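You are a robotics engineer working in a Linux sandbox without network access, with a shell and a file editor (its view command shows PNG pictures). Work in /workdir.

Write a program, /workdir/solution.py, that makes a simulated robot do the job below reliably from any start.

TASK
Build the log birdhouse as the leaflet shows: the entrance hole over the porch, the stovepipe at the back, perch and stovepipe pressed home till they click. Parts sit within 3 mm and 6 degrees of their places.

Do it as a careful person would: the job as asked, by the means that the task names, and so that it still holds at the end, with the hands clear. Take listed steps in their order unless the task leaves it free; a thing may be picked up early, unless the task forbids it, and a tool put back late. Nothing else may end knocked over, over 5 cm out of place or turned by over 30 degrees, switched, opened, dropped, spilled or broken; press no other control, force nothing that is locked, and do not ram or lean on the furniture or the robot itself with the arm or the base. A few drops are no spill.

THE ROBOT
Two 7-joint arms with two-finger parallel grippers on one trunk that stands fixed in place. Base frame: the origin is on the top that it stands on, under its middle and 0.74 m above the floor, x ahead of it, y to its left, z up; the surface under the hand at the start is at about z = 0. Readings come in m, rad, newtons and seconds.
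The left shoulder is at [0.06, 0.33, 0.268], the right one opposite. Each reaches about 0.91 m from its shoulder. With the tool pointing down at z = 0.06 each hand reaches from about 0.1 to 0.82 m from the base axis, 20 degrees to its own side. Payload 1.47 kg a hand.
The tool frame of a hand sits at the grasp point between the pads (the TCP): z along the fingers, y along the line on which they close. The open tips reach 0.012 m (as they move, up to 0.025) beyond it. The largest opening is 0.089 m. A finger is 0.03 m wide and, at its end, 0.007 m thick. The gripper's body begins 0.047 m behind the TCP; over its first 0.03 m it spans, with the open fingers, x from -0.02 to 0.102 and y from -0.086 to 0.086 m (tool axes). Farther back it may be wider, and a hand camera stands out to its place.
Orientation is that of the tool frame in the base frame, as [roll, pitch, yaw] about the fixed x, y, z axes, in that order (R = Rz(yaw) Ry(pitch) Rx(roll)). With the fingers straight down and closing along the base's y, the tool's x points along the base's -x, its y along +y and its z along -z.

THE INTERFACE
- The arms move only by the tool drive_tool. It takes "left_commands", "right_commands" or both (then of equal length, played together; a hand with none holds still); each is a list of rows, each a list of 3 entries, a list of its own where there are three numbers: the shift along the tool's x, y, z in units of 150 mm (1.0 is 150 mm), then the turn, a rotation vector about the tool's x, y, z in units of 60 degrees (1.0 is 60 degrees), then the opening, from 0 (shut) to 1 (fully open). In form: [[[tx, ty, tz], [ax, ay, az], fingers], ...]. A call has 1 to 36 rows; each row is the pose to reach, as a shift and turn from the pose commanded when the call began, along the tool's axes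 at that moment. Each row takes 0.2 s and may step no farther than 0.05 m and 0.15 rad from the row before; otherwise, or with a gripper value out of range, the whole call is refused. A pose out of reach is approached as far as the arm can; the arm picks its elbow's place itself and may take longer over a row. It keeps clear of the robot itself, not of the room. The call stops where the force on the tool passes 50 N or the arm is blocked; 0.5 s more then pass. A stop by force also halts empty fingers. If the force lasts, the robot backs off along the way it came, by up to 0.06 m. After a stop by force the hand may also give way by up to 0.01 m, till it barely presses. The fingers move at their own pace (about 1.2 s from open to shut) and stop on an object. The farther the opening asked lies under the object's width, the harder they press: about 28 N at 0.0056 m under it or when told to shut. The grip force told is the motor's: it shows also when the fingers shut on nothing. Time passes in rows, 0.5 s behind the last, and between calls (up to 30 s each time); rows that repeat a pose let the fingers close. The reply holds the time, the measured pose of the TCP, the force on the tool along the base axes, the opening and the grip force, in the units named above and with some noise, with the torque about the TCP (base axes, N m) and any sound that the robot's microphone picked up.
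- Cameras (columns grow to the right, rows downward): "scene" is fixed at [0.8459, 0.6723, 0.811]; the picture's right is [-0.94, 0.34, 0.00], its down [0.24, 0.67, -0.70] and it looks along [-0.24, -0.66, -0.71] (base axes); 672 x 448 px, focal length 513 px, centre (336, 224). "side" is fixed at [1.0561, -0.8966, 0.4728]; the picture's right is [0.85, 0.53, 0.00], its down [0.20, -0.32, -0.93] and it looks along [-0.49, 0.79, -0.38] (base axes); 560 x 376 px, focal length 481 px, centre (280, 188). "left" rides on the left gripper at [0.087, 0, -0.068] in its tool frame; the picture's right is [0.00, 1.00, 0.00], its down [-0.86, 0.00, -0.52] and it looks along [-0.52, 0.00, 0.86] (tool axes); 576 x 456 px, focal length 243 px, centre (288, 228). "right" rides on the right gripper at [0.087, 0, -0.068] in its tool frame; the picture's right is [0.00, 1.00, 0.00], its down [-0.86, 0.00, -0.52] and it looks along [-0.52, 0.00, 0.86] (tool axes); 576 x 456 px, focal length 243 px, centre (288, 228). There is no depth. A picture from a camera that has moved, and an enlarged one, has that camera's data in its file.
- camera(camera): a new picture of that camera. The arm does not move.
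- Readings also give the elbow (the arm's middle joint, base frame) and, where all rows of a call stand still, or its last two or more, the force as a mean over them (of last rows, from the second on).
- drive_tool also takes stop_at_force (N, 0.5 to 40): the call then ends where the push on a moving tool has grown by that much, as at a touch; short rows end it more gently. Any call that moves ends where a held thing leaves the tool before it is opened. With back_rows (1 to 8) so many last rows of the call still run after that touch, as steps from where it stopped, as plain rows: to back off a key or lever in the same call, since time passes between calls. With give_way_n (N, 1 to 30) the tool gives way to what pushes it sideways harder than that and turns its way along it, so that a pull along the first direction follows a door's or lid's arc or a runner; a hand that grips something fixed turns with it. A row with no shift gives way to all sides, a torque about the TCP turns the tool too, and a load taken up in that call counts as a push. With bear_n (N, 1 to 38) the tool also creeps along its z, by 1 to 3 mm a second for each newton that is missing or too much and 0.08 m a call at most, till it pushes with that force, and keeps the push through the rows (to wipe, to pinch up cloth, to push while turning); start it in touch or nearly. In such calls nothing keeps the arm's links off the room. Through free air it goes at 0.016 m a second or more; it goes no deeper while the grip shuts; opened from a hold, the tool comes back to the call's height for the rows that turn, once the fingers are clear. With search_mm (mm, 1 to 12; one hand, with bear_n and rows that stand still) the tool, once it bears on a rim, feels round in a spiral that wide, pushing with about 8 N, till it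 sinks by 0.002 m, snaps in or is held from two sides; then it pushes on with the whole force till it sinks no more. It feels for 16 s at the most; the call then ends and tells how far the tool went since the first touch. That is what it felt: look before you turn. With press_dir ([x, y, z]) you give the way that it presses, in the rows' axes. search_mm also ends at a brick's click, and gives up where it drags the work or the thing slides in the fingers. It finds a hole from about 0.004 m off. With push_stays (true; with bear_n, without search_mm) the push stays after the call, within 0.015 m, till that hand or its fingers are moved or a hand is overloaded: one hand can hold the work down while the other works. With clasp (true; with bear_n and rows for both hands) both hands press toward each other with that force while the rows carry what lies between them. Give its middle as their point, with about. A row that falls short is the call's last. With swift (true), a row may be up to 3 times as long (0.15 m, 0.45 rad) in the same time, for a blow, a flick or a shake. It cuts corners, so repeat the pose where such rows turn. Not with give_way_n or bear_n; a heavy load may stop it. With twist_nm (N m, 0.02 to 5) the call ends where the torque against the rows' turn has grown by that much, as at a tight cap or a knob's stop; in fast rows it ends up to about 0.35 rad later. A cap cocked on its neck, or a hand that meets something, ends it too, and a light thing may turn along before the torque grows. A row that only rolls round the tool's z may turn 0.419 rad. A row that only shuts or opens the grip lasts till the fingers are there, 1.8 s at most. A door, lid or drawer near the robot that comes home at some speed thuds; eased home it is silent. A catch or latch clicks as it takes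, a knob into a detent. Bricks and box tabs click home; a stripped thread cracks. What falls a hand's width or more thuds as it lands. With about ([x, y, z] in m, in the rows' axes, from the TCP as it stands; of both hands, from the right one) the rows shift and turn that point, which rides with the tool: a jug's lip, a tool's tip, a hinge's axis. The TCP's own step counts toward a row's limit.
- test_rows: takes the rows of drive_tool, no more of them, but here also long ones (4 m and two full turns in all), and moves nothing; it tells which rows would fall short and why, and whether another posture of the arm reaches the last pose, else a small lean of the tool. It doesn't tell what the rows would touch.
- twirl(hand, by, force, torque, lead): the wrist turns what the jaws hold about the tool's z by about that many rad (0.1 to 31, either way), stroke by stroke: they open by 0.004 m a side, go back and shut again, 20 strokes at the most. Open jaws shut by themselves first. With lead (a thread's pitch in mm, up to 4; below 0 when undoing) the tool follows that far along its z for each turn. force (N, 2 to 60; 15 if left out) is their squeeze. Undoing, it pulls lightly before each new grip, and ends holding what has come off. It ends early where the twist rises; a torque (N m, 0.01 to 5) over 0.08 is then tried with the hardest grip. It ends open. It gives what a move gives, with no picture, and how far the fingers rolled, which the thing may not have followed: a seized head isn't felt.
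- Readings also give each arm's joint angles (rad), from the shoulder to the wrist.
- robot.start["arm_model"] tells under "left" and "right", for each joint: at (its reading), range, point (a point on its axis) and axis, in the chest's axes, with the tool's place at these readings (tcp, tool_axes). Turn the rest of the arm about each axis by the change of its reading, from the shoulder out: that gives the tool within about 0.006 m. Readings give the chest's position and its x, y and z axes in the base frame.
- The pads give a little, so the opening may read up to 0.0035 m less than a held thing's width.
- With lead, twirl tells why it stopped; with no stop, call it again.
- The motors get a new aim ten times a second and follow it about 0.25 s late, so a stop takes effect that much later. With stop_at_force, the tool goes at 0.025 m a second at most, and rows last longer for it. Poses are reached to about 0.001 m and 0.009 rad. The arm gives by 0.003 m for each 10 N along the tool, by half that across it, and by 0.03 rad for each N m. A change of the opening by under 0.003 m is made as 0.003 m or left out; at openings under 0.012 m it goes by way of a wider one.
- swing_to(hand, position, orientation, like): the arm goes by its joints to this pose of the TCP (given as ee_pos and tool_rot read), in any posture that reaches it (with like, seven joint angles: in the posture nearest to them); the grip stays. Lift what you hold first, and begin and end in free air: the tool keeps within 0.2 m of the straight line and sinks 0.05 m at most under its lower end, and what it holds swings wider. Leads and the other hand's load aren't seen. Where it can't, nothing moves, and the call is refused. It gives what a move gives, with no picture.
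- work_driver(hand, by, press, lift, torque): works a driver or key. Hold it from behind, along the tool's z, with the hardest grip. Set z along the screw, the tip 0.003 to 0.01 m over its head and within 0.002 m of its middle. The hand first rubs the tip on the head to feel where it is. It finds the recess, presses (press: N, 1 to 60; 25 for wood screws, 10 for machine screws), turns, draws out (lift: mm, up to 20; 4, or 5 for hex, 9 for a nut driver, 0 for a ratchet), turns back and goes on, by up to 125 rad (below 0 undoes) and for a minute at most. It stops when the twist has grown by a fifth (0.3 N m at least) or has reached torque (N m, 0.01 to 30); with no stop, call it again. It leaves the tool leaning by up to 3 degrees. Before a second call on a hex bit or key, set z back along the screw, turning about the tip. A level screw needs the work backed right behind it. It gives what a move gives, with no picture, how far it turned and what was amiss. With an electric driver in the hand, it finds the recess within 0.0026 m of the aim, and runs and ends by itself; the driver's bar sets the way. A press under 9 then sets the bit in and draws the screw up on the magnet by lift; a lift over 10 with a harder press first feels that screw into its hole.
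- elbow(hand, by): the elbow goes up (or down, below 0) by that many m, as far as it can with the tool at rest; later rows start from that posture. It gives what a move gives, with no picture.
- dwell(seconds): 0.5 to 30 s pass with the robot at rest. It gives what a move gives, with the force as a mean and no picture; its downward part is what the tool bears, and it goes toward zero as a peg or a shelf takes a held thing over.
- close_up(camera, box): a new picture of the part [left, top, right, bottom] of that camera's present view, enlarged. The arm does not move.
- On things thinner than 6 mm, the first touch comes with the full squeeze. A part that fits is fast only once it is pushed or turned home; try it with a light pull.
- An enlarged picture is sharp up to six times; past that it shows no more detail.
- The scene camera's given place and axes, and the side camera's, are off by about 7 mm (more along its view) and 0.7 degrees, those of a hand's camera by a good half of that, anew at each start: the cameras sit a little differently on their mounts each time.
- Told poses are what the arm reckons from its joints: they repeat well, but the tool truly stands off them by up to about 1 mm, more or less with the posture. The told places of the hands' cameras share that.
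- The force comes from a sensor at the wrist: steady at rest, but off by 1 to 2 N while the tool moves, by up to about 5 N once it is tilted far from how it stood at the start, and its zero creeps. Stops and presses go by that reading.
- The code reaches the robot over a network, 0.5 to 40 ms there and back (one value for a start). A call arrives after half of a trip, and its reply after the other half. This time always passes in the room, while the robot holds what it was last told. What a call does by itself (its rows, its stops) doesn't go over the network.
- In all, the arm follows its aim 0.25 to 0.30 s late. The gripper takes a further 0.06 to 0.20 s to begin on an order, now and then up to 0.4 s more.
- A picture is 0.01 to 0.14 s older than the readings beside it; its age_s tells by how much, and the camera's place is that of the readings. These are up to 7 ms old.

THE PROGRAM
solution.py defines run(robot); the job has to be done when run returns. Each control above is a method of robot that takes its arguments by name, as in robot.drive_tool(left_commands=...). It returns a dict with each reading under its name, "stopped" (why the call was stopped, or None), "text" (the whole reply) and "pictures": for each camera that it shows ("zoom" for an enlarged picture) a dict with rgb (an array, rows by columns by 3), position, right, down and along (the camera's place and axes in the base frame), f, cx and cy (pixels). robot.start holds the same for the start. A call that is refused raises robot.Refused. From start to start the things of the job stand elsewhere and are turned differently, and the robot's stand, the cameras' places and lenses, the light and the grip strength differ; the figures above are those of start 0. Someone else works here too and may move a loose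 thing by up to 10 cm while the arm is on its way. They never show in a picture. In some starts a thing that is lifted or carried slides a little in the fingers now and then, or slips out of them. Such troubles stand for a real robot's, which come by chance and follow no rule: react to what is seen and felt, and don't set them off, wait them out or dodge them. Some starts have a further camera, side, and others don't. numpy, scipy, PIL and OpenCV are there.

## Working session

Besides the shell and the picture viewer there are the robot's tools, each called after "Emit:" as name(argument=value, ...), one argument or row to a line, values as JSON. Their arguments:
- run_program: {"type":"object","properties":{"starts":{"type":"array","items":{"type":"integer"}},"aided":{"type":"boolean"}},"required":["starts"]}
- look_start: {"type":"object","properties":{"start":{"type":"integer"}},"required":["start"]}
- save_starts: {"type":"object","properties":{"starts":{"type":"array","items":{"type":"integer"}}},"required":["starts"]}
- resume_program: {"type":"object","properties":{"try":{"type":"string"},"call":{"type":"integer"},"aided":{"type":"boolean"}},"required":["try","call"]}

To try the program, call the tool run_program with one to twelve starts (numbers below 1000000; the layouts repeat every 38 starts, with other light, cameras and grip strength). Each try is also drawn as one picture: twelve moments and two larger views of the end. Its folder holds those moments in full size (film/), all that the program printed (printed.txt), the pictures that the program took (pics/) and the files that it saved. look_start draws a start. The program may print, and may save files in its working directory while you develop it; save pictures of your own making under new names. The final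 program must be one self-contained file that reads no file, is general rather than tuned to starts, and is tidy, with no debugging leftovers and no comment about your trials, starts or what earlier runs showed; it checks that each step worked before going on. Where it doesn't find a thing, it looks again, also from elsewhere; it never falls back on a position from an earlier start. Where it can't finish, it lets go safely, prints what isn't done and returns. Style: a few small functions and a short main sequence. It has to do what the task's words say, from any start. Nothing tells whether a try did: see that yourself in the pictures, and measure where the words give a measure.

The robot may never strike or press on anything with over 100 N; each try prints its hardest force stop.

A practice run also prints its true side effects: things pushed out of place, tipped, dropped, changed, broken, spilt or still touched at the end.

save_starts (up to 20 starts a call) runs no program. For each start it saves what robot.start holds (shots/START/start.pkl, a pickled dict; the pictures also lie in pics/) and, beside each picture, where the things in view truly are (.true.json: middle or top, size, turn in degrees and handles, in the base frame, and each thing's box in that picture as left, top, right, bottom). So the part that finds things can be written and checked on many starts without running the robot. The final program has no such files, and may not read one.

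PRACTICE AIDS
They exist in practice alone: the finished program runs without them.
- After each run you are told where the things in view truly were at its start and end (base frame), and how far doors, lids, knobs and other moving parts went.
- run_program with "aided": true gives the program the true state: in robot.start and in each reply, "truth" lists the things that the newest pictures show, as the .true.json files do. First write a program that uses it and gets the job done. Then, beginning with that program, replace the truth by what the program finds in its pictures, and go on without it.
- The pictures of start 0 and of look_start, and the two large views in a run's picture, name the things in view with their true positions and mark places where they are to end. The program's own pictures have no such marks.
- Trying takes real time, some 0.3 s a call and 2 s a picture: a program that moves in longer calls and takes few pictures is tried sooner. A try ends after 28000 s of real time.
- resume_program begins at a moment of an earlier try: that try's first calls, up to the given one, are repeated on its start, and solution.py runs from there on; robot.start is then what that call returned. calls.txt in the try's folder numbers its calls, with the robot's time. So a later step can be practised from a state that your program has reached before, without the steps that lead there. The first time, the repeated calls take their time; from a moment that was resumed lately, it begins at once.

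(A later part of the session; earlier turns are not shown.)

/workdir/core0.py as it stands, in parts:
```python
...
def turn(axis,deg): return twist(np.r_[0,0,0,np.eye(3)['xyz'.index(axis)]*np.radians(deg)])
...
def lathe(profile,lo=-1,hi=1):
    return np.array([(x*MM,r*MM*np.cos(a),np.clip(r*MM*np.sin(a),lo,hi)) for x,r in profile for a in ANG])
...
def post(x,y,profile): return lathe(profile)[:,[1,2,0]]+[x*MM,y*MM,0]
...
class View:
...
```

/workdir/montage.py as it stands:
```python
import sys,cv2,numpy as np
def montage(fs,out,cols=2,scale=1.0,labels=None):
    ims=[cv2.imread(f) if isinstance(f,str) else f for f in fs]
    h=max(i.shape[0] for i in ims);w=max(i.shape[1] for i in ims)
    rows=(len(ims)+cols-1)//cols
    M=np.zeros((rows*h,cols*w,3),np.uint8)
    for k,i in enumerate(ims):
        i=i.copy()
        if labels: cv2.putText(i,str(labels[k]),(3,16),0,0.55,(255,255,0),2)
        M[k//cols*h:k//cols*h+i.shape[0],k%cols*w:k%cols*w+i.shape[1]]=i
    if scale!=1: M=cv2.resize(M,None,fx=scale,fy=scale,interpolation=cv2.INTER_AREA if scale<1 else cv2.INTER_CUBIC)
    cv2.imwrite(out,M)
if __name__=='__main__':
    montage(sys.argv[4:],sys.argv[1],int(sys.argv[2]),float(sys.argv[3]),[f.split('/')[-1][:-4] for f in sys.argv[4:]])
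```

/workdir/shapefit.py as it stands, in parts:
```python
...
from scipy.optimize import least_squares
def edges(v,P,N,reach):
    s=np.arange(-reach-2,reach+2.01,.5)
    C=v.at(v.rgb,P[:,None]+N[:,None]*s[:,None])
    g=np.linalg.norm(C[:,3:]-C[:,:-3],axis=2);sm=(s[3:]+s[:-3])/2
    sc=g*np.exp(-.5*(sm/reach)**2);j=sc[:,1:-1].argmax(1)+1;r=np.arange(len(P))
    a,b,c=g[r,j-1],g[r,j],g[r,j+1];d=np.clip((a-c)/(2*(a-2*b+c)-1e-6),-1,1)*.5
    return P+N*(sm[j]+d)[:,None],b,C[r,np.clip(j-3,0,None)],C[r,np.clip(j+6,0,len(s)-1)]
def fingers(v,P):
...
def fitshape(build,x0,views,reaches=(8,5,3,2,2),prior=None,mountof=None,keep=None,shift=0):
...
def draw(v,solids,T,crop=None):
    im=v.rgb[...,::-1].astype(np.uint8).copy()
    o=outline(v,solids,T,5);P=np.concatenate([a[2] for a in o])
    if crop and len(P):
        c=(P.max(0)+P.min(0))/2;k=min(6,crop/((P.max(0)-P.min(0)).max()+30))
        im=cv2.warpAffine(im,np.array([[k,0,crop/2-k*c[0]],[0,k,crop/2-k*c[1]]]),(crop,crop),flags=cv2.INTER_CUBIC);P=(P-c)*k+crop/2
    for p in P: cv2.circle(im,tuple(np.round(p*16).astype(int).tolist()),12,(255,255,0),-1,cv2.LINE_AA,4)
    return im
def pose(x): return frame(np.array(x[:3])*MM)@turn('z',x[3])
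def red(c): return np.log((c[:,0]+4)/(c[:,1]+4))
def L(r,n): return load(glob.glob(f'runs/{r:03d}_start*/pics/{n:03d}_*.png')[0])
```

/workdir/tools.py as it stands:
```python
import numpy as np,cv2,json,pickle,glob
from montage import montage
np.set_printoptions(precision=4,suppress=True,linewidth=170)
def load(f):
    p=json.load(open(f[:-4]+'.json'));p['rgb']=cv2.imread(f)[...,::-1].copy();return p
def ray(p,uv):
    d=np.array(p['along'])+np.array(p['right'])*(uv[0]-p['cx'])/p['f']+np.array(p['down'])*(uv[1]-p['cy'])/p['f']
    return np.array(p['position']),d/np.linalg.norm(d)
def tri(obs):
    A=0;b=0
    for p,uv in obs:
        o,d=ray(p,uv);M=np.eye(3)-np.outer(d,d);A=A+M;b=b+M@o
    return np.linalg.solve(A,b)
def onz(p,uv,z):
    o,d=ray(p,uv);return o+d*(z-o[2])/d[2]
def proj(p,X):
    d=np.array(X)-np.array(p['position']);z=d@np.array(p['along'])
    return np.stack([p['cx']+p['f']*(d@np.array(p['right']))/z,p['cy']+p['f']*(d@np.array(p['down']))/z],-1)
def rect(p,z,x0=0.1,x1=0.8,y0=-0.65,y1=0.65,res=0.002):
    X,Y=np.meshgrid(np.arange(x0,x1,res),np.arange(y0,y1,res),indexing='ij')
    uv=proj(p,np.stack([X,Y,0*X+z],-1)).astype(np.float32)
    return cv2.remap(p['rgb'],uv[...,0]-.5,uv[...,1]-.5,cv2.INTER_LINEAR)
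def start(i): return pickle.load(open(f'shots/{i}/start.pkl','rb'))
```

View /workdir/start0/pics/000_scene.png

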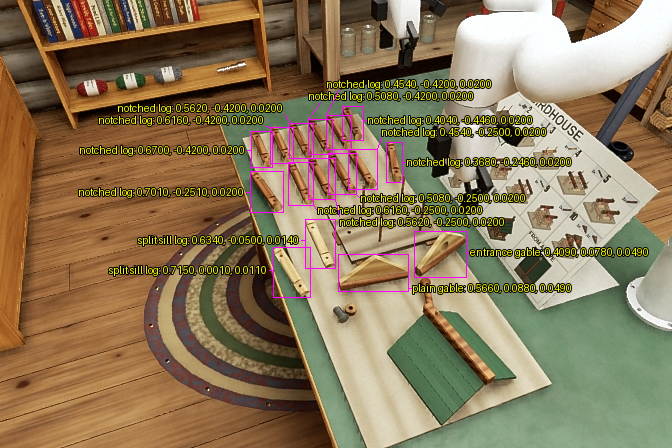

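```bash
cd /workdir; python3 montage.py v/a.png 3 0.9 runs/006_start0/pics/{004,021,005,020,011,016,030,036,042}_zoom.png; cat solution.py
```

```text
import numpy as np, time, pickle
from scipy.spatial.transform import Rotation as Rot
np.set_printoptions(precision=4,suppress=True,linewidth=170)
def down(yaw):
    c,s=np.cos(np.radians(yaw)),np.sin(np.radians(yaw))
    return np.array([[c,s,0],[s,-c,0],[0,0,-1.]])
def rot(ax,deg): return Rot.from_rotvec(np.array(ax,float)*np.radians(deg)).as_matrix()
class Arm:
    def __init__(s,robot,name):
        s.robot=robot;s.name=name;s.take(robot.start);s.grip=1.0 if s.gap>0.085 else 0.;s.cp,s.cR=s.p,s.R
    def take(s,r):
        s.r=r;n=s.name
        s.p=np.array(r[n+'_ee_pos']);s.R=Rot.from_euler('xyz',r[n+'_tool_rot']).as_matrix()
        s.q=np.array(r[n+'_joint angles']);s.F=np.array(r[n+'_force']);s.T=np.array(r[n+'_ft_torque']);s.gap=r[n+'_finger_gap'];s.gf=r[n+'_grasp_force']
    def go(s,p=None,R=None,grip=None,step=0.04,astep=0.14,hold=0,**kw):
        R=s.cR if R is None else R;p=s.cp if p is None else np.array(p,float)
        if grip is not None: s.grip=grip
        d=s.cR.T@(p-s.cp);w=Rot.from_matrix(s.cR.T@R).as_rotvec()
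        n=max(1,int(np.ceil(np.linalg.norm(d)/step)),int(np.ceil(np.linalg.norm(w)/astep)))
        rows=[[(d*k/n/0.15).tolist(),(w*k/n/(np.pi/3)).tolist(),s.grip] for k in list(range(1,n+1))+[n]*hold]
        r=s.robot.drive_tool(**{s.name+'_commands':rows},**kw);s.take(r)
        s.cp,s.cR=(s.p,s.R) if r['stopped'] else (p,R)
        s.say(p,R);return r
    def say(s,p,R):
        print(s.name,'t',s.r['clock'],'to',p,'err',(s.p-p)*1000,np.degrees(Rot.from_matrix(s.R@R.T).as_rotvec()).round(2),'q',s.q,'F',s.F,'gap',s.gap,s.gf,s.r['stopped'],[k for k in s.r if not k.startswith(('left','right','chest','stopped','text','clock','pictures','truth'))])
    def swing(s,p,R,like=None):
        kw={} if like is None else {'like':[float(x) for x in like]}
        r=s.robot.swing_to(hand=s.name,position=[float(x) for x in p],orientation=Rot.from_matrix(R).as_euler('xyz').tolist(),**kw);s.take(r)
        s.cp,s.cR=np.array(p,float),R;s.say(s.cp,R)
    def pic(s):
        p=s.robot.camera(camera=s.name)['pictures'][s.name]
        print('  cam in tool',s.R.T@(np.array(p['position'])-s.p),s.R.T@np.array(p['along']),s.R.T@np.array(p['right']))
        return p
def proj(p,X):
    d=np.array(X)-np.array(p['position']);z=d@np.array(p['along'])
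    return np.stack([p['cx']+p['f']*(d@np.array(p['right']))/z,p['cy']+p['f']*(d@np.array(p['down']))/z],-1)
def zoom(robot,cam,pic,X,k):
    u,v=proj(pic,X);h,w=pic['rgb'].shape[:2];a,b=w/k/2,h/k/2
    u=np.clip(u,a,w-a);v=np.clip(v,b,h-b)
    return robot.close_up(camera=cam,box=[int(u-a),int(v-b),int(u+a),int(v+b)])['pictures']['zoom']
CAMP=np.array([0.087,0,-0.067])
def view_pose(X,dist,az,el):
    a,e=np.radians(az),np.radians(el)
    u=np.array([np.cos(a)*np.cos(e),np.sin(a)*np.cos(e),np.sin(e)])
    R=rot([-np.sin(a),np.cos(a),0],90-el-31.1)@down(az)
    return np.array(X)+dist*u-R@CAMP,R
def run(robot):
    L=Arm(robot,'left');R=Arm(robot,'right')
    R.swing([0.45,-0.33,0.3],down(90),[0,0,0,2,0,1.2,-1.5])
    L.swing([0.6,0.33,0.25],down(270),[0,0.4,0,1.5,0,1.1,-1.5])
    sh=[0.12,0.3,0.29]
    for az,el,d in ((-40,5,.42),(-75,20,.42),(-50,50,.4)):
        try: R.swing(*view_pose(sh,d,az,el),[0.5,0,0,2,0,1.2,1.2])
        except robot.Refused as e: print(e);continue
        R.go(hold=2);p=R.pic();zoom(robot,'right',p,sh,2.2)
    R.swing([0.45,-0.33,0.3],down(90),[0,0,0,2,0,1.2,-1.5])
    L.swing([0.566,0.088,0.2],down(353),[0.5,0.4,0,1.5,0,1.1,0.3])
    L.go(grip=0.35);L.pic()
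    L.go([0.566,0.088,0.080],step=0.02,stop_at_force=5)
    L.go(grip=0);L.go(hold=2);L.pic()
    L.go([0.566,0.088,0.2]);L.go([0.5,0.1,0.36],down(360),hold=2);L.pic()
    X=[0.5,0.1,0.32]
    for az,el,d in ((-90,0,.25),(-90,-35,.25)):
        R.swing(*view_pose(X,d,az,el),[0,0,0,2,1,1.5,1.2]);R.go(hold=2);p=R.pic();zoom(robot,'right',p,X,2.5)
    L.go(None,rot([1,0,0],-50)@down(360),hold=2);p=R.pic();zoom(robot,'right',p,L.p+L.R@[0,0,0.05],2.5);zoom(robot,'right',p,L.p+L.R@[0.048,0,0.06],6)
    L.go([0.5,0.1,0.36],down(360))
    L.go([0.566,0.088,0.2],down(353));L.go([0.566,0.088,0.079],stop_at_force=4);L.go(grip=0.4);L.go([0.566,0.088,0.2])
    L.go([0.511,0.308,0.2],down(280.5));L.pic()
    L.go([0.511,0.308,0.09],stop_at_force=4);L.go([0.511,0.308,0.10]);L.go(grip=0);L.go(hold=2);L.pic()
    L.go([0.511,0.308,0.2]);L.go([0.5,0.15,0.4],down(270),hold=2);L.pic()
    X=[0.5,0.15,0.34]
    for az,el,d in ((-90,0,.33),(-90,-30,.3)):
        R.swing(*view_pose(X,d,az,el),[0,0,0,2,1,1.5,1.2]);R.go(hold=2);p=R.pic();zoom(robot,'right',p,X,1.7)
    L.go(None,down(360),hold=2);L.go(None,rot([1,0,0],-45)@down(360),hold=2);p=R.pic();zoom(robot,'right',p,L.p+L.R@[0,0,0.05],1.5)
```

View /workdir/v/a.png

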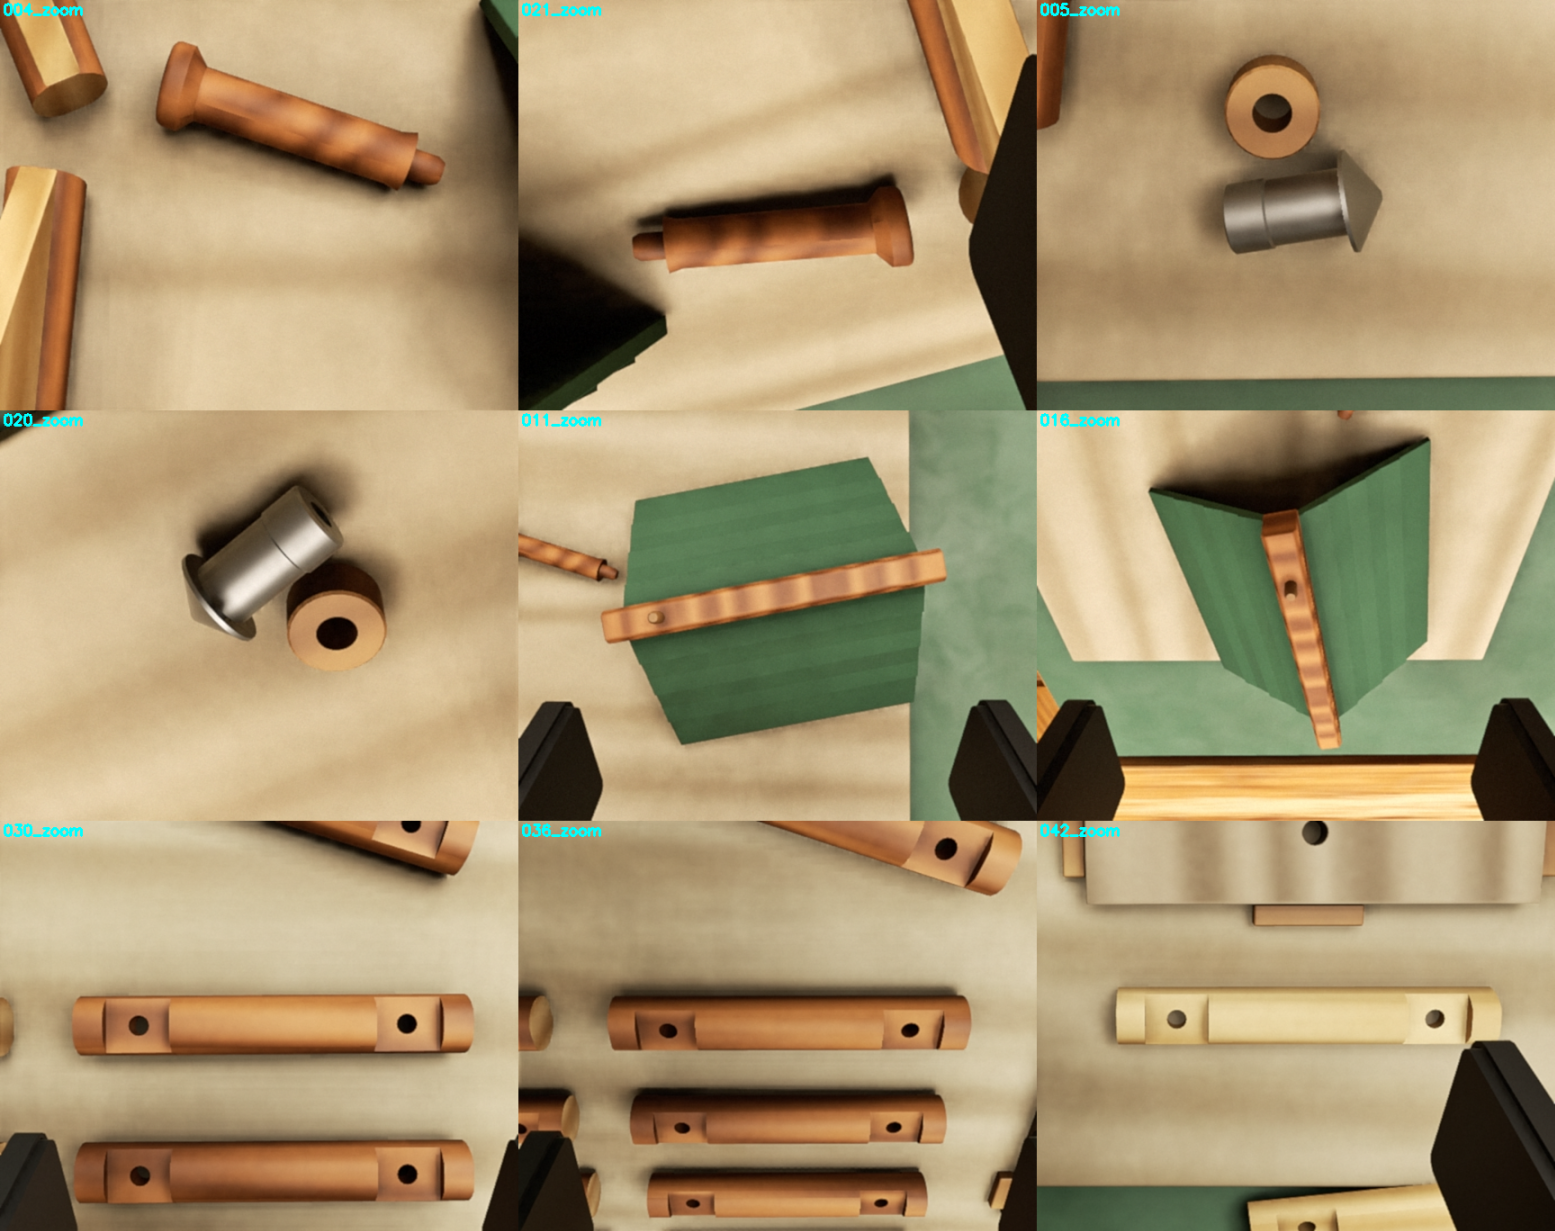

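```bash
cd /workdir; cat > m_parts.py <<'E'
from shapefit import *
M=pickle.load(open('mount0.pkl','rb'))
vs=lambda ids,arm:[View(L(9,i),M[arm]) for i in ids]
P=vs((83,90,98,106,113,121),'left');Q=vs((84,91,99,107,114,122),'left')
montage([v.rgb[...,::-1].astype(np.uint8) for v in P+Q],'v/a.png',4,0.7)
E
python3 m_parts.py
```

```text
(no output)
```

View /workdir/v/a.png

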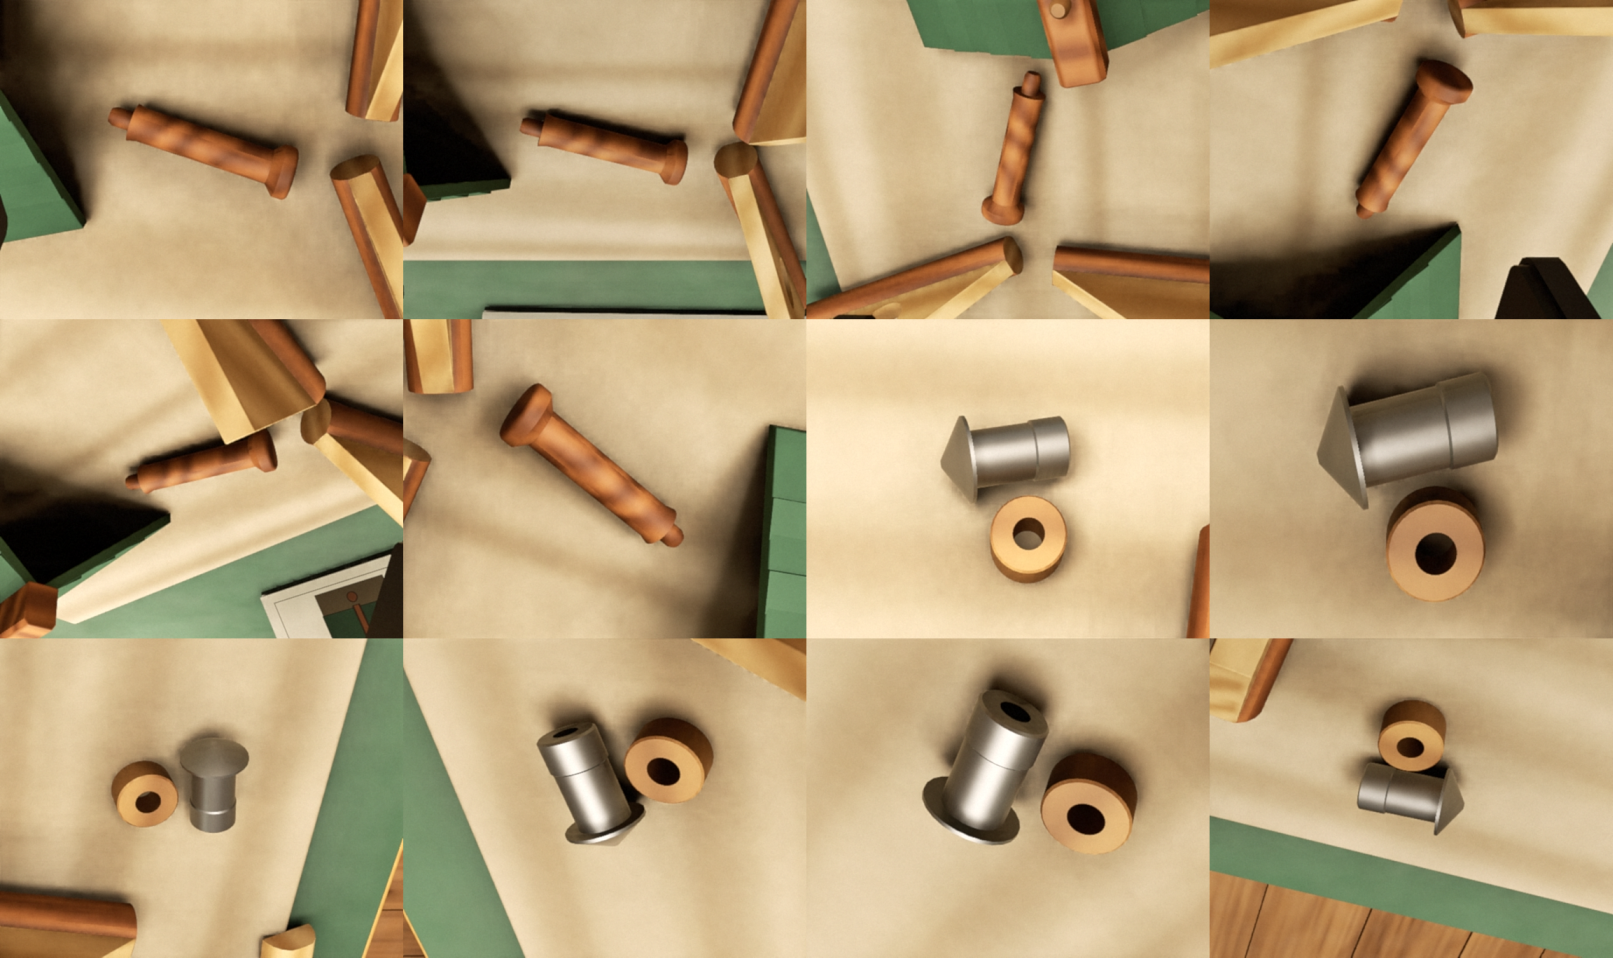

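```bash
cd /workdir; cat > m_parts.py <<'E'
from shapefit import *
M=pickle.load(open('mount0.pkl','rb'))
vs=lambda ids,arm:[View(L(9,i),M[arm]) for i in ids]
ip=(83,90,98,106,113,121);iq=(84,91,99,107,114,122)
P=vs(ip,'left');Q=vs(iq,'left')
def T2(ids,pts,k0=0,cols=4):
    o=[]
    for i,(u,v) in pts.items():
        o.append((L(9,ids[i]),((u-((i+k0)%cols)*403.2)/.7,(v-((i+k0)//cols)*319.2)/.7)))
    return tri(o)*1000
tip=T2(ip,{0:(109,115),1:(521,125),2:(1033,74),3:(1362,213),5:(680,542)});kn=T2(ip,{0:(294,174),1:(685,163),5:(517,408)})
print(tip,kn)
b=T2(iq,{3:(565,733),4:(1015,712),1:(1497,412),0:(1068,446)},6);a=T2(iq,{0:(941,461),1:(1318,456),5:(1464,803)},6);print(b,a)
rg=T2(iq,{0:(1028,533),1:(1436,553),2:(147,802),3:(663,772),4:(1085,819),5:(1410,747)},6);print(rg)
def lie(x): return pose(x)@turn('y',x[4])
def ang(a,b): d=b-a;return np.degrees(np.arctan2(d[1],d[0])),-np.degrees(np.arcsin(d[2]/np.linalg.norm(d)))
def perch(x):
    lt,rt,rc,lc,rs,k0,r0,k1,rk,k2,k3,r3,rf,lf=x[5:19]
    return [(lathe([(-lt,rc),(-lt+lc,rt),(0,rt)]),'red'),(lathe([(0,rf),(lf,rs)]),'red'),(lathe([(0,rs),(k0,rs)]),'red'),(lathe([(k0,r0),(k1,rk),(k2,rk),(k3,r3)]),'red')],lie(x)
d=(kn-tip)/np.linalg.norm(kn-tip)
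x0=np.r_[tip+10*d,ang(tip,kn),10,4,3,2.5,8,62,8,66,12,70,73,10,8.7,3]
kp=lambda c,ci,co:(red(ci)>red(co)+.05)
pr=np.r_[[9]*5,.01,[.01]*13]
x=fitshape(perch,x0,P,(14,10,7,5),pr,None,kp,1)
pr[5:]=3
x=fitshape(perch,x,P,(6,4,3,2,2),pr,None,kp,1)
ims=[draw(v,*perch(x),400) for v in P]
def pipe(x):
    r1,l1,r2,l2,rc,tc,h=x[5:12]
    return [(lathe([(0,r1),(l1,r1)]),'g'),(lathe([(l1,r2),(l2,r2)]),'g'),(lathe([(l2,rc),(l2+tc,rc),(h,.3)]),'g')],lie(x)
x0=np.r_[b,ang(b,a),9,10,8.3,28,12,1,37]
blue=lambda c:np.log((c[:,2]+4)/(c[:,0]+4))
kq=lambda c,ci,co:(blue(ci)>blue(co)+.05)
pr=np.r_[[9]*5,[1]*7]
x=fitshape(pipe,x0,Q,(14,10,7,5),pr,None,kq,1)
pr[5:]=3
x=fitshape(pipe,x,Q,(6,4,3,2,2),pr,None,kq,1)
ims+=[draw(v,*pipe(x),400) for v in Q]
def ring(x):
    r,h,rh=x[4:7]
    return [(post(0,0,[(0,r),(-h,r)]),'r'),(post(0,0,[(0,rh)]),'dark')],pose(x)
x=fitshape(ring,np.r_[rg,0,10,12,4],Q,(10,7,5,3,2),np.r_[9,9,9,.01,3,3,3],None,None,1)
montage(ims,'v/a.png',4,1)
E
python3 m_parts.py
```

```text
[493.0433 207.6292   8.8969] [468.2457 126.7125  11.6609]
[666.133  127.4064  13.4692] [659.785  164.9181  13.584 ]
[638.5213 139.3055  14.3841]
n 493 med 1.988 x [ 492.96  199.29    7.59 -107.91   -1.51   10.      3.99    3.      2.5     7.84   62.01    8.     66.01   11.98   70.     72.98   10.      8.68    3.  ]
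n 422 med 0.324 x [ 493.25  198.28   10.08 -107.78   -1.     10.02    4.11    2.98    2.      7.24   60.85    6.55   65.89   11.38   71.12   72.29    9.28    8.09    4.85]
n 199 med 1.041 x [665.58 128.93  14.21 102.02  -3.08   8.34  10.73   7.81  27.76  11.87  -0.24  28.7 ]
n 175 med 0.686 x [665.3  128.84  15.1  102.21  -2.97   7.87  10.82   7.41  27.73  11.06  -0.24  28.65]
n 458 med 0.848 x [635.7  138.74  18.55  -0.    10.52  13.66   4.46]
```

View /workdir/v/a.png

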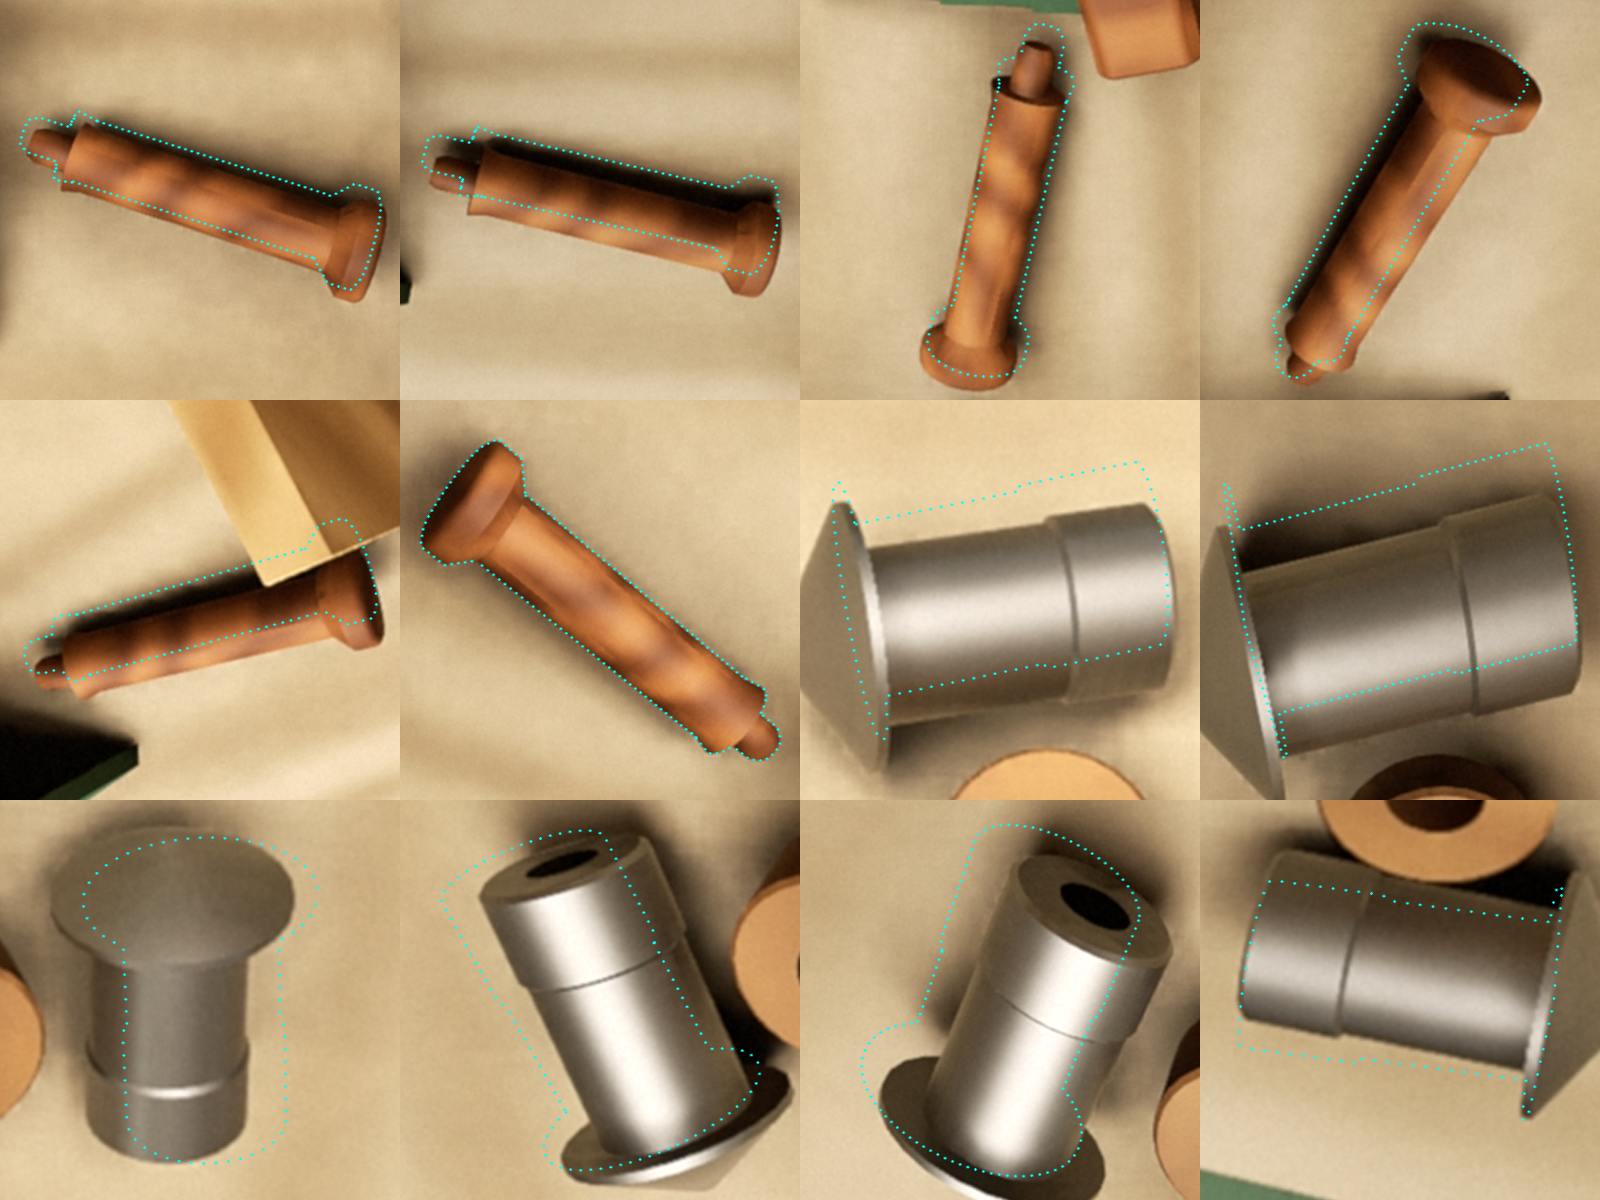

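```bash
cd /workdir; python3 - <<'E'
import re
s=open('m_parts.py').read()
s=s.replace("o.append((L(9,ids[i]),","o.append((fix(L(9,ids[i]),M['left']),")
s=s.replace("vs=lambda","""def fix(p,m):
    T=View(p).told@m;p=dict(p);p['position']=T[:3,3];p['right'],p['down'],p['along']=T[:3,:3].T;return p
print(M)
vs=lambda""",1)
s=s.replace("pr=np.r_[[9]*5,[1]*7]","pr=np.r_[[9]*5,[.01]*7]")
open('m_parts.py','w').write(s)
E
python3 m_parts.py
```

```text
{'right': array([[ 1.    , -0.0053, -0.0029, -0.0027],
       [ 0.0053,  1.    ,  0.0035,  0.0002],
       [ 0.0029, -0.0035,  1.    , -0.0022],
       [ 0.    ,  0.    ,  0.    ,  1.    ]]), 'left': array([[ 1.    , -0.0074, -0.002 ,  0.0008],
       [ 0.0074,  0.9999,  0.007 ,  0.001 ],
       [ 0.0019, -0.0071,  1.    ,  0.0048],
       [ 0.    ,  0.    ,  0.    ,  1.    ]])}
[494.9912 205.7519  14.8326] [470.3021 128.0175  17.7523]
[661.5803 127.3463  16.2072] [655.3099 163.5306  18.3249]
[635.2011 138.751   19.0447]
n 456 med 1.718 x [ 491.95  198.08    6.79 -107.63   -1.71   10.      4.      3.      2.5     7.99   62.01    7.99   66.01   11.99   70.     72.97   10.      8.7     3.  ]
n 388 med 0.559 x [ 492.08  196.63    9.72 -107.66   -1.16   10.03    4.66    2.24    5.32    7.86   58.2     5.5    64.49   11.2    69.59   70.36    9.77    8.5     1.75]
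n 179 med 0.608 x [660.79 128.43  16.75 100.62  -2.67   8.98   9.99   8.28  27.95  11.96   0.96  37.  ]
n 189 med 0.089 x [661.3  128.8   15.5  100.66  -6.65   8.22   8.99   7.69  27.53  11.9    1.02  33.13]
n 632 med 0.537 x [635.12 138.71  19.38  -0.    10.65  12.32   4.56]
```

View /workdir/v/a.png

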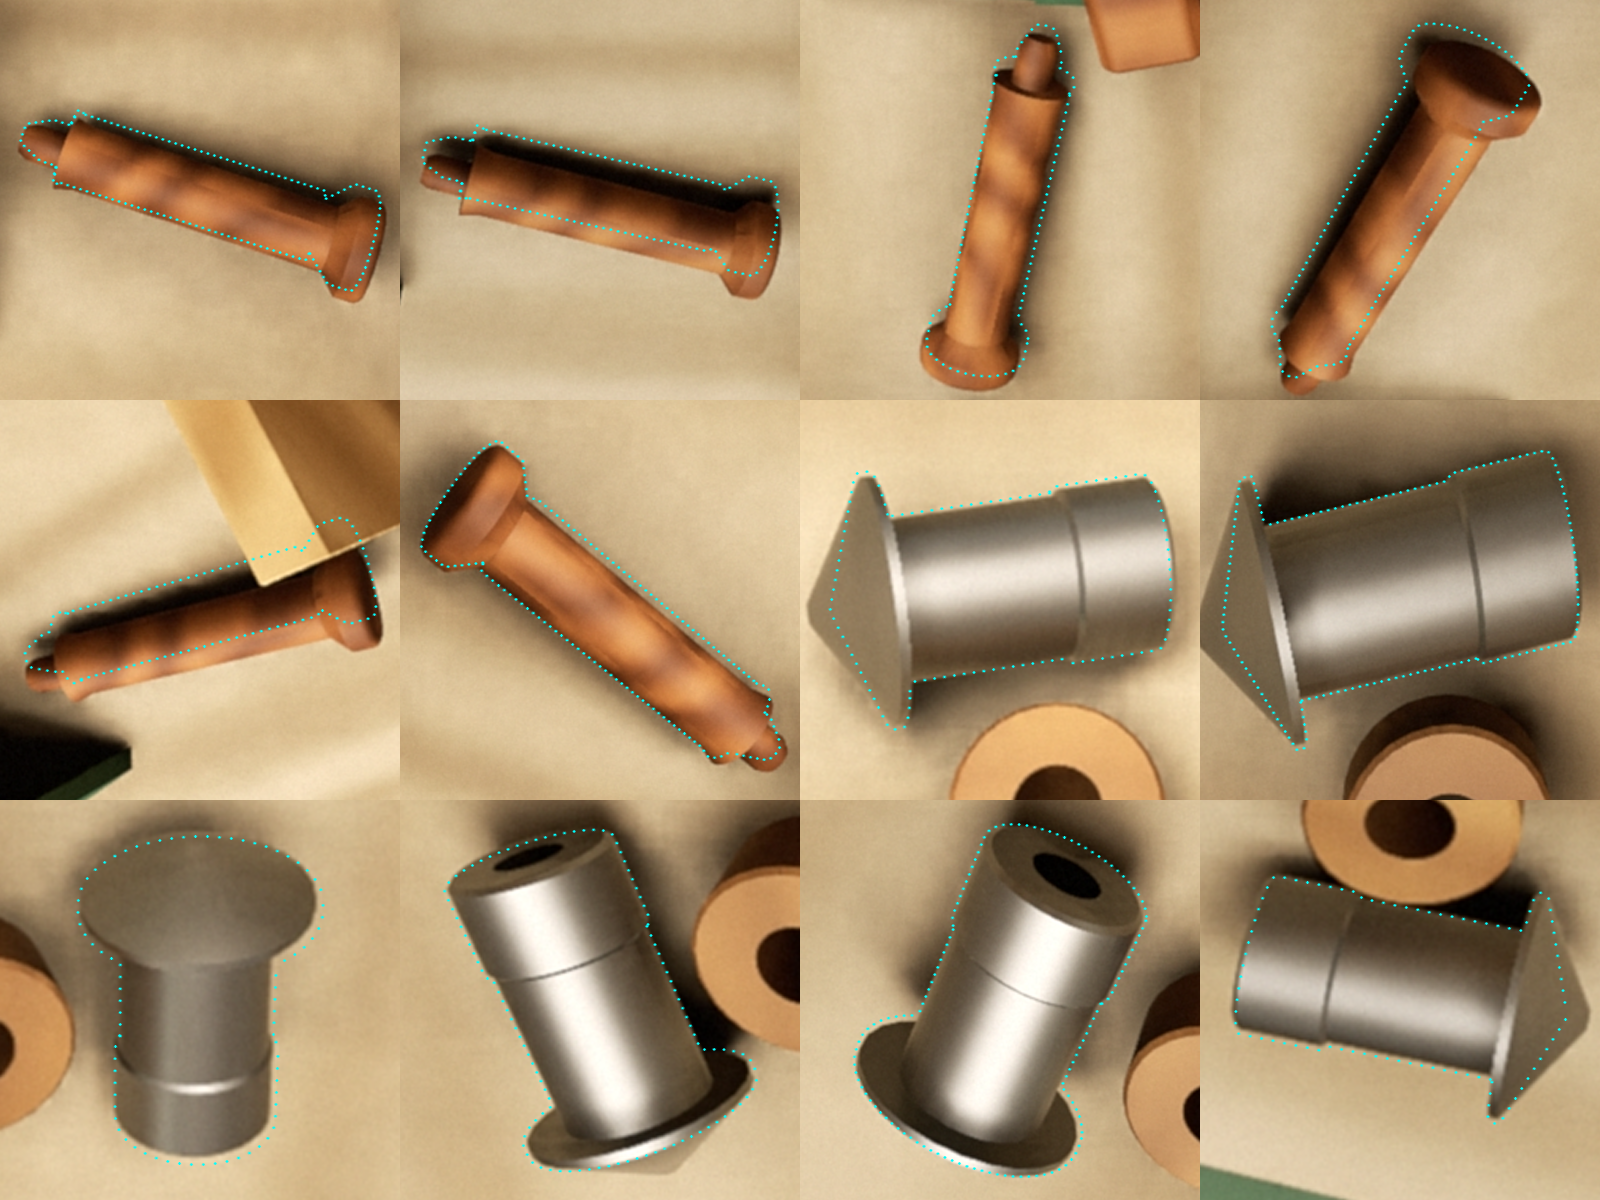

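```bash
cd /workdir; python3 - <<'E'
s=open('shapefit.py').read()
s=s.replace("def edges(v,P,N,reach):","""def feat(C,c):
    l=np.log(C+12);a=l[...,0]-l[...,1];b=l[...,1]-l[...,2]
    return {'red':a,'steel':-(a+b)*.6,'green':-a,'dark':-l[...,1]*.3,'yellow':(a+b)*.6}.get(c)
def edges(v,P,N,reach,c=None):""")
s=s.replace("sm=(s[3:]+s[:-3])/2\n","sm=(s[3:]+s[:-3])/2\n    F=feat(C,c)\n    if F is not None: g=np.sqrt(g*np.maximum(F[:,:-3]-F[:,3:],0)*300)\n")
s=s.replace("edges(v,P,N,reach)\n                ok","edges(v,P,N,reach,solids[k][1])\n                ok")
open('shapefit.py','w').write(s)
s=open('m_parts.py').read()
s=s.replace("'g')","'steel')").replace(",kp,1)",",None,1)").replace(",kq,1)",",None,1)").replace("'r')","'red')")
s=s.replace("9,10,8.3,28,12,1,37]","8.2,9,7.7,27.5,12,1,36.5]").replace("pr[5:]=3\nx=fitshape(pipe,x,Q,(6,4,3,2,2)","pr[5:]=3\nx=fitshape(pipe,x,Q,(14,9,6,4,3,2,2)")
open('m_parts.py','w').write(s)
E
python3 m_parts.py | tail -6
```

```text
[635.2011 138.751   19.0447]
n 492 med 1.458 x [ 491.32  197.67    6.01 -107.84   -2.06   10.01    3.99    3.      2.5     7.88   62.01    7.99   66.01   11.98   70.     72.99   10.      8.7     3.  ]
n 440 med 0.746 x [ 491.83  196.72    8.92 -108.05   -1.87    9.91    4.03    3.52    6.37    7.26   57.49    4.16   65.37   11.23   69.38   72.7     7.16    7.53    4.76]
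n 298 med 0.454 x [661.4  128.79  14.77 100.51  -6.18   8.12   9.01   7.56  27.54  11.98   1.    36.49]
n 294 med 0.222 x [661.48 128.73  14.63 100.64  -6.68   7.9    9.14   7.4   27.68  11.11   1.65  33.67]
n 638 med 0.264 x [635.09 138.66  19.44  -0.    10.98  11.46   4.51]
```

View /workdir/v/a.png

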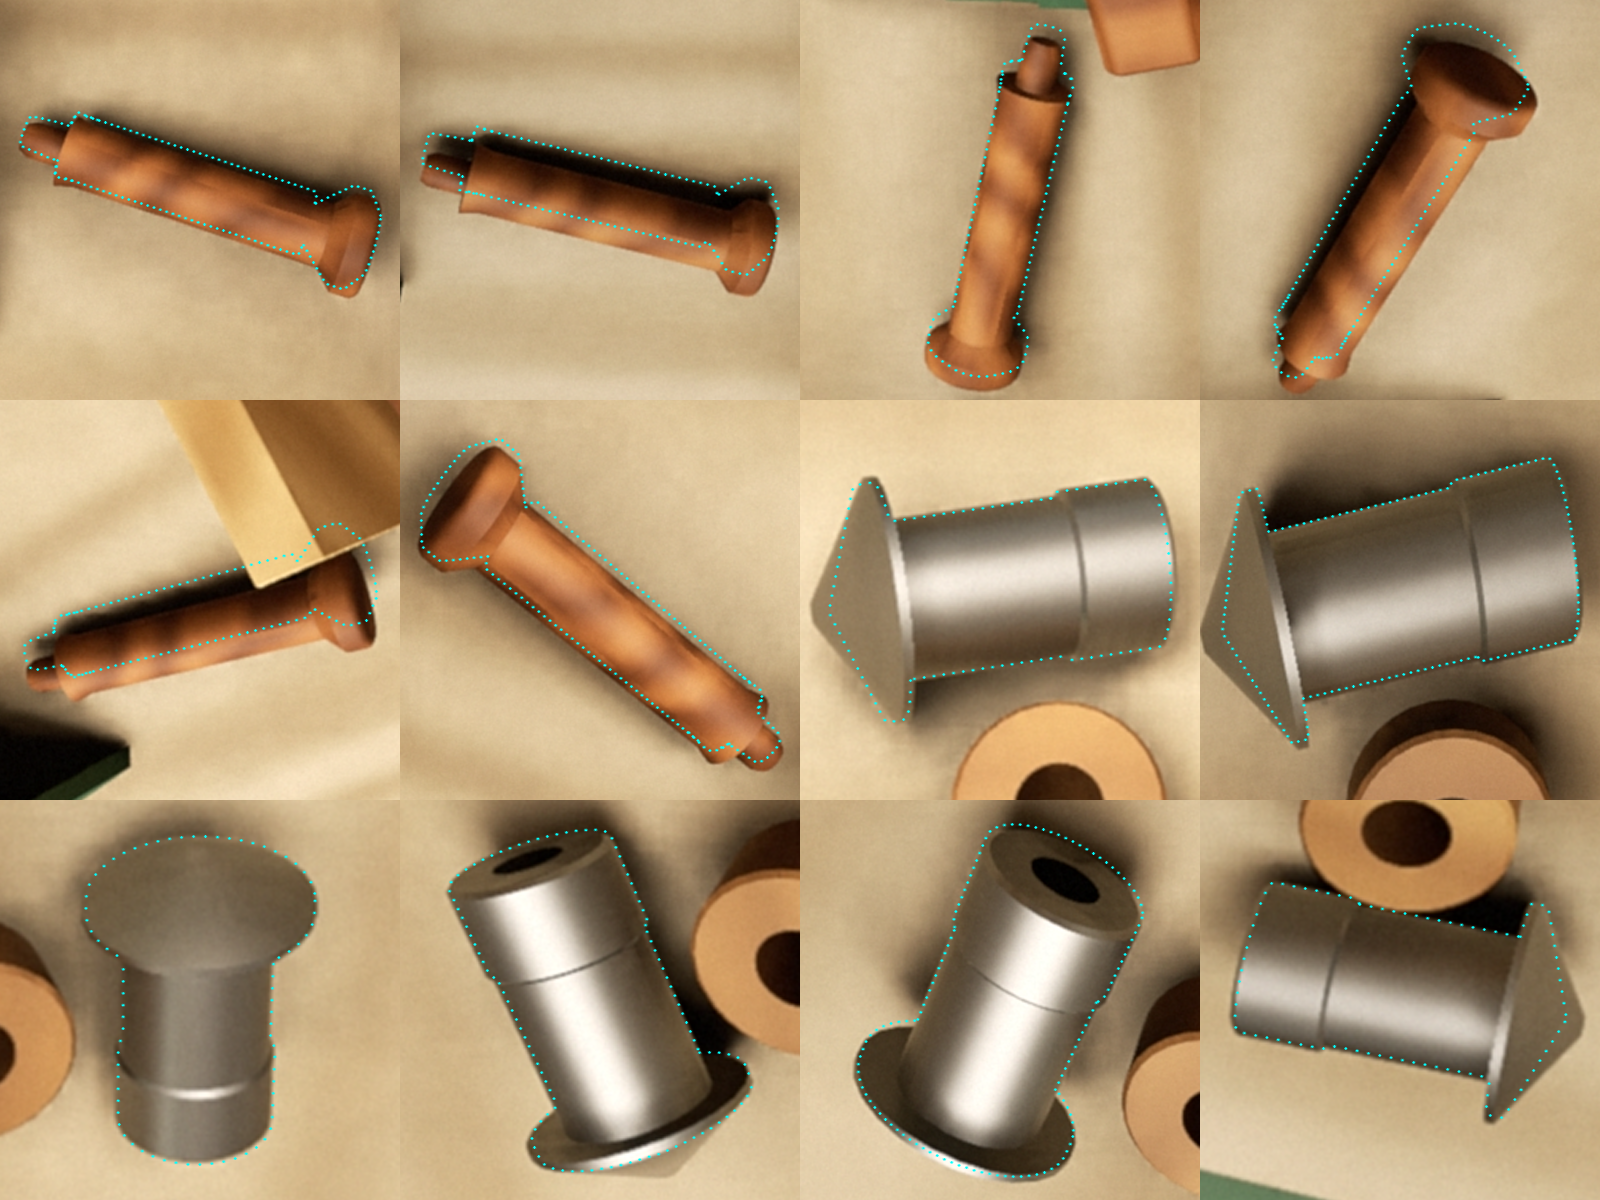

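```bash
cd /workdir; sed -i 's/,None,1)/,None,0)/' m_parts.py; python3 m_parts.py | tail -6
```

```text
[635.2011 138.751   19.0447]
n 772 med 1.174 x [ 492.84  198.37   15.06 -107.95   -2.2     9.98    3.96    2.98    2.51    7.38   62.03    7.98   66.03   11.91   69.99   72.92    9.96    8.68    3.  ]
n 807 med 0.389 x [ 492.16  196.21   15.22 -107.97   -2.44    9.72    3.99    3.02    2.41    7.05   63.08    9.76   64.78   10.99   69.26   70.74    8.69    7.56   12.1 ]
n 285 med 0.734 x [661.36 128.81  15.03 100.71  -6.71   8.11   9.     7.61  27.54  12.01   1.03  36.49]
n 274 med 0.374 x [661.47 128.78  14.57 100.72  -7.14   7.92   9.08   7.45  27.62  10.83   2.51  33.3 ]
n 622 med 0.458 x [635.14 138.65  19.39   0.    10.99  11.48   4.52]
```

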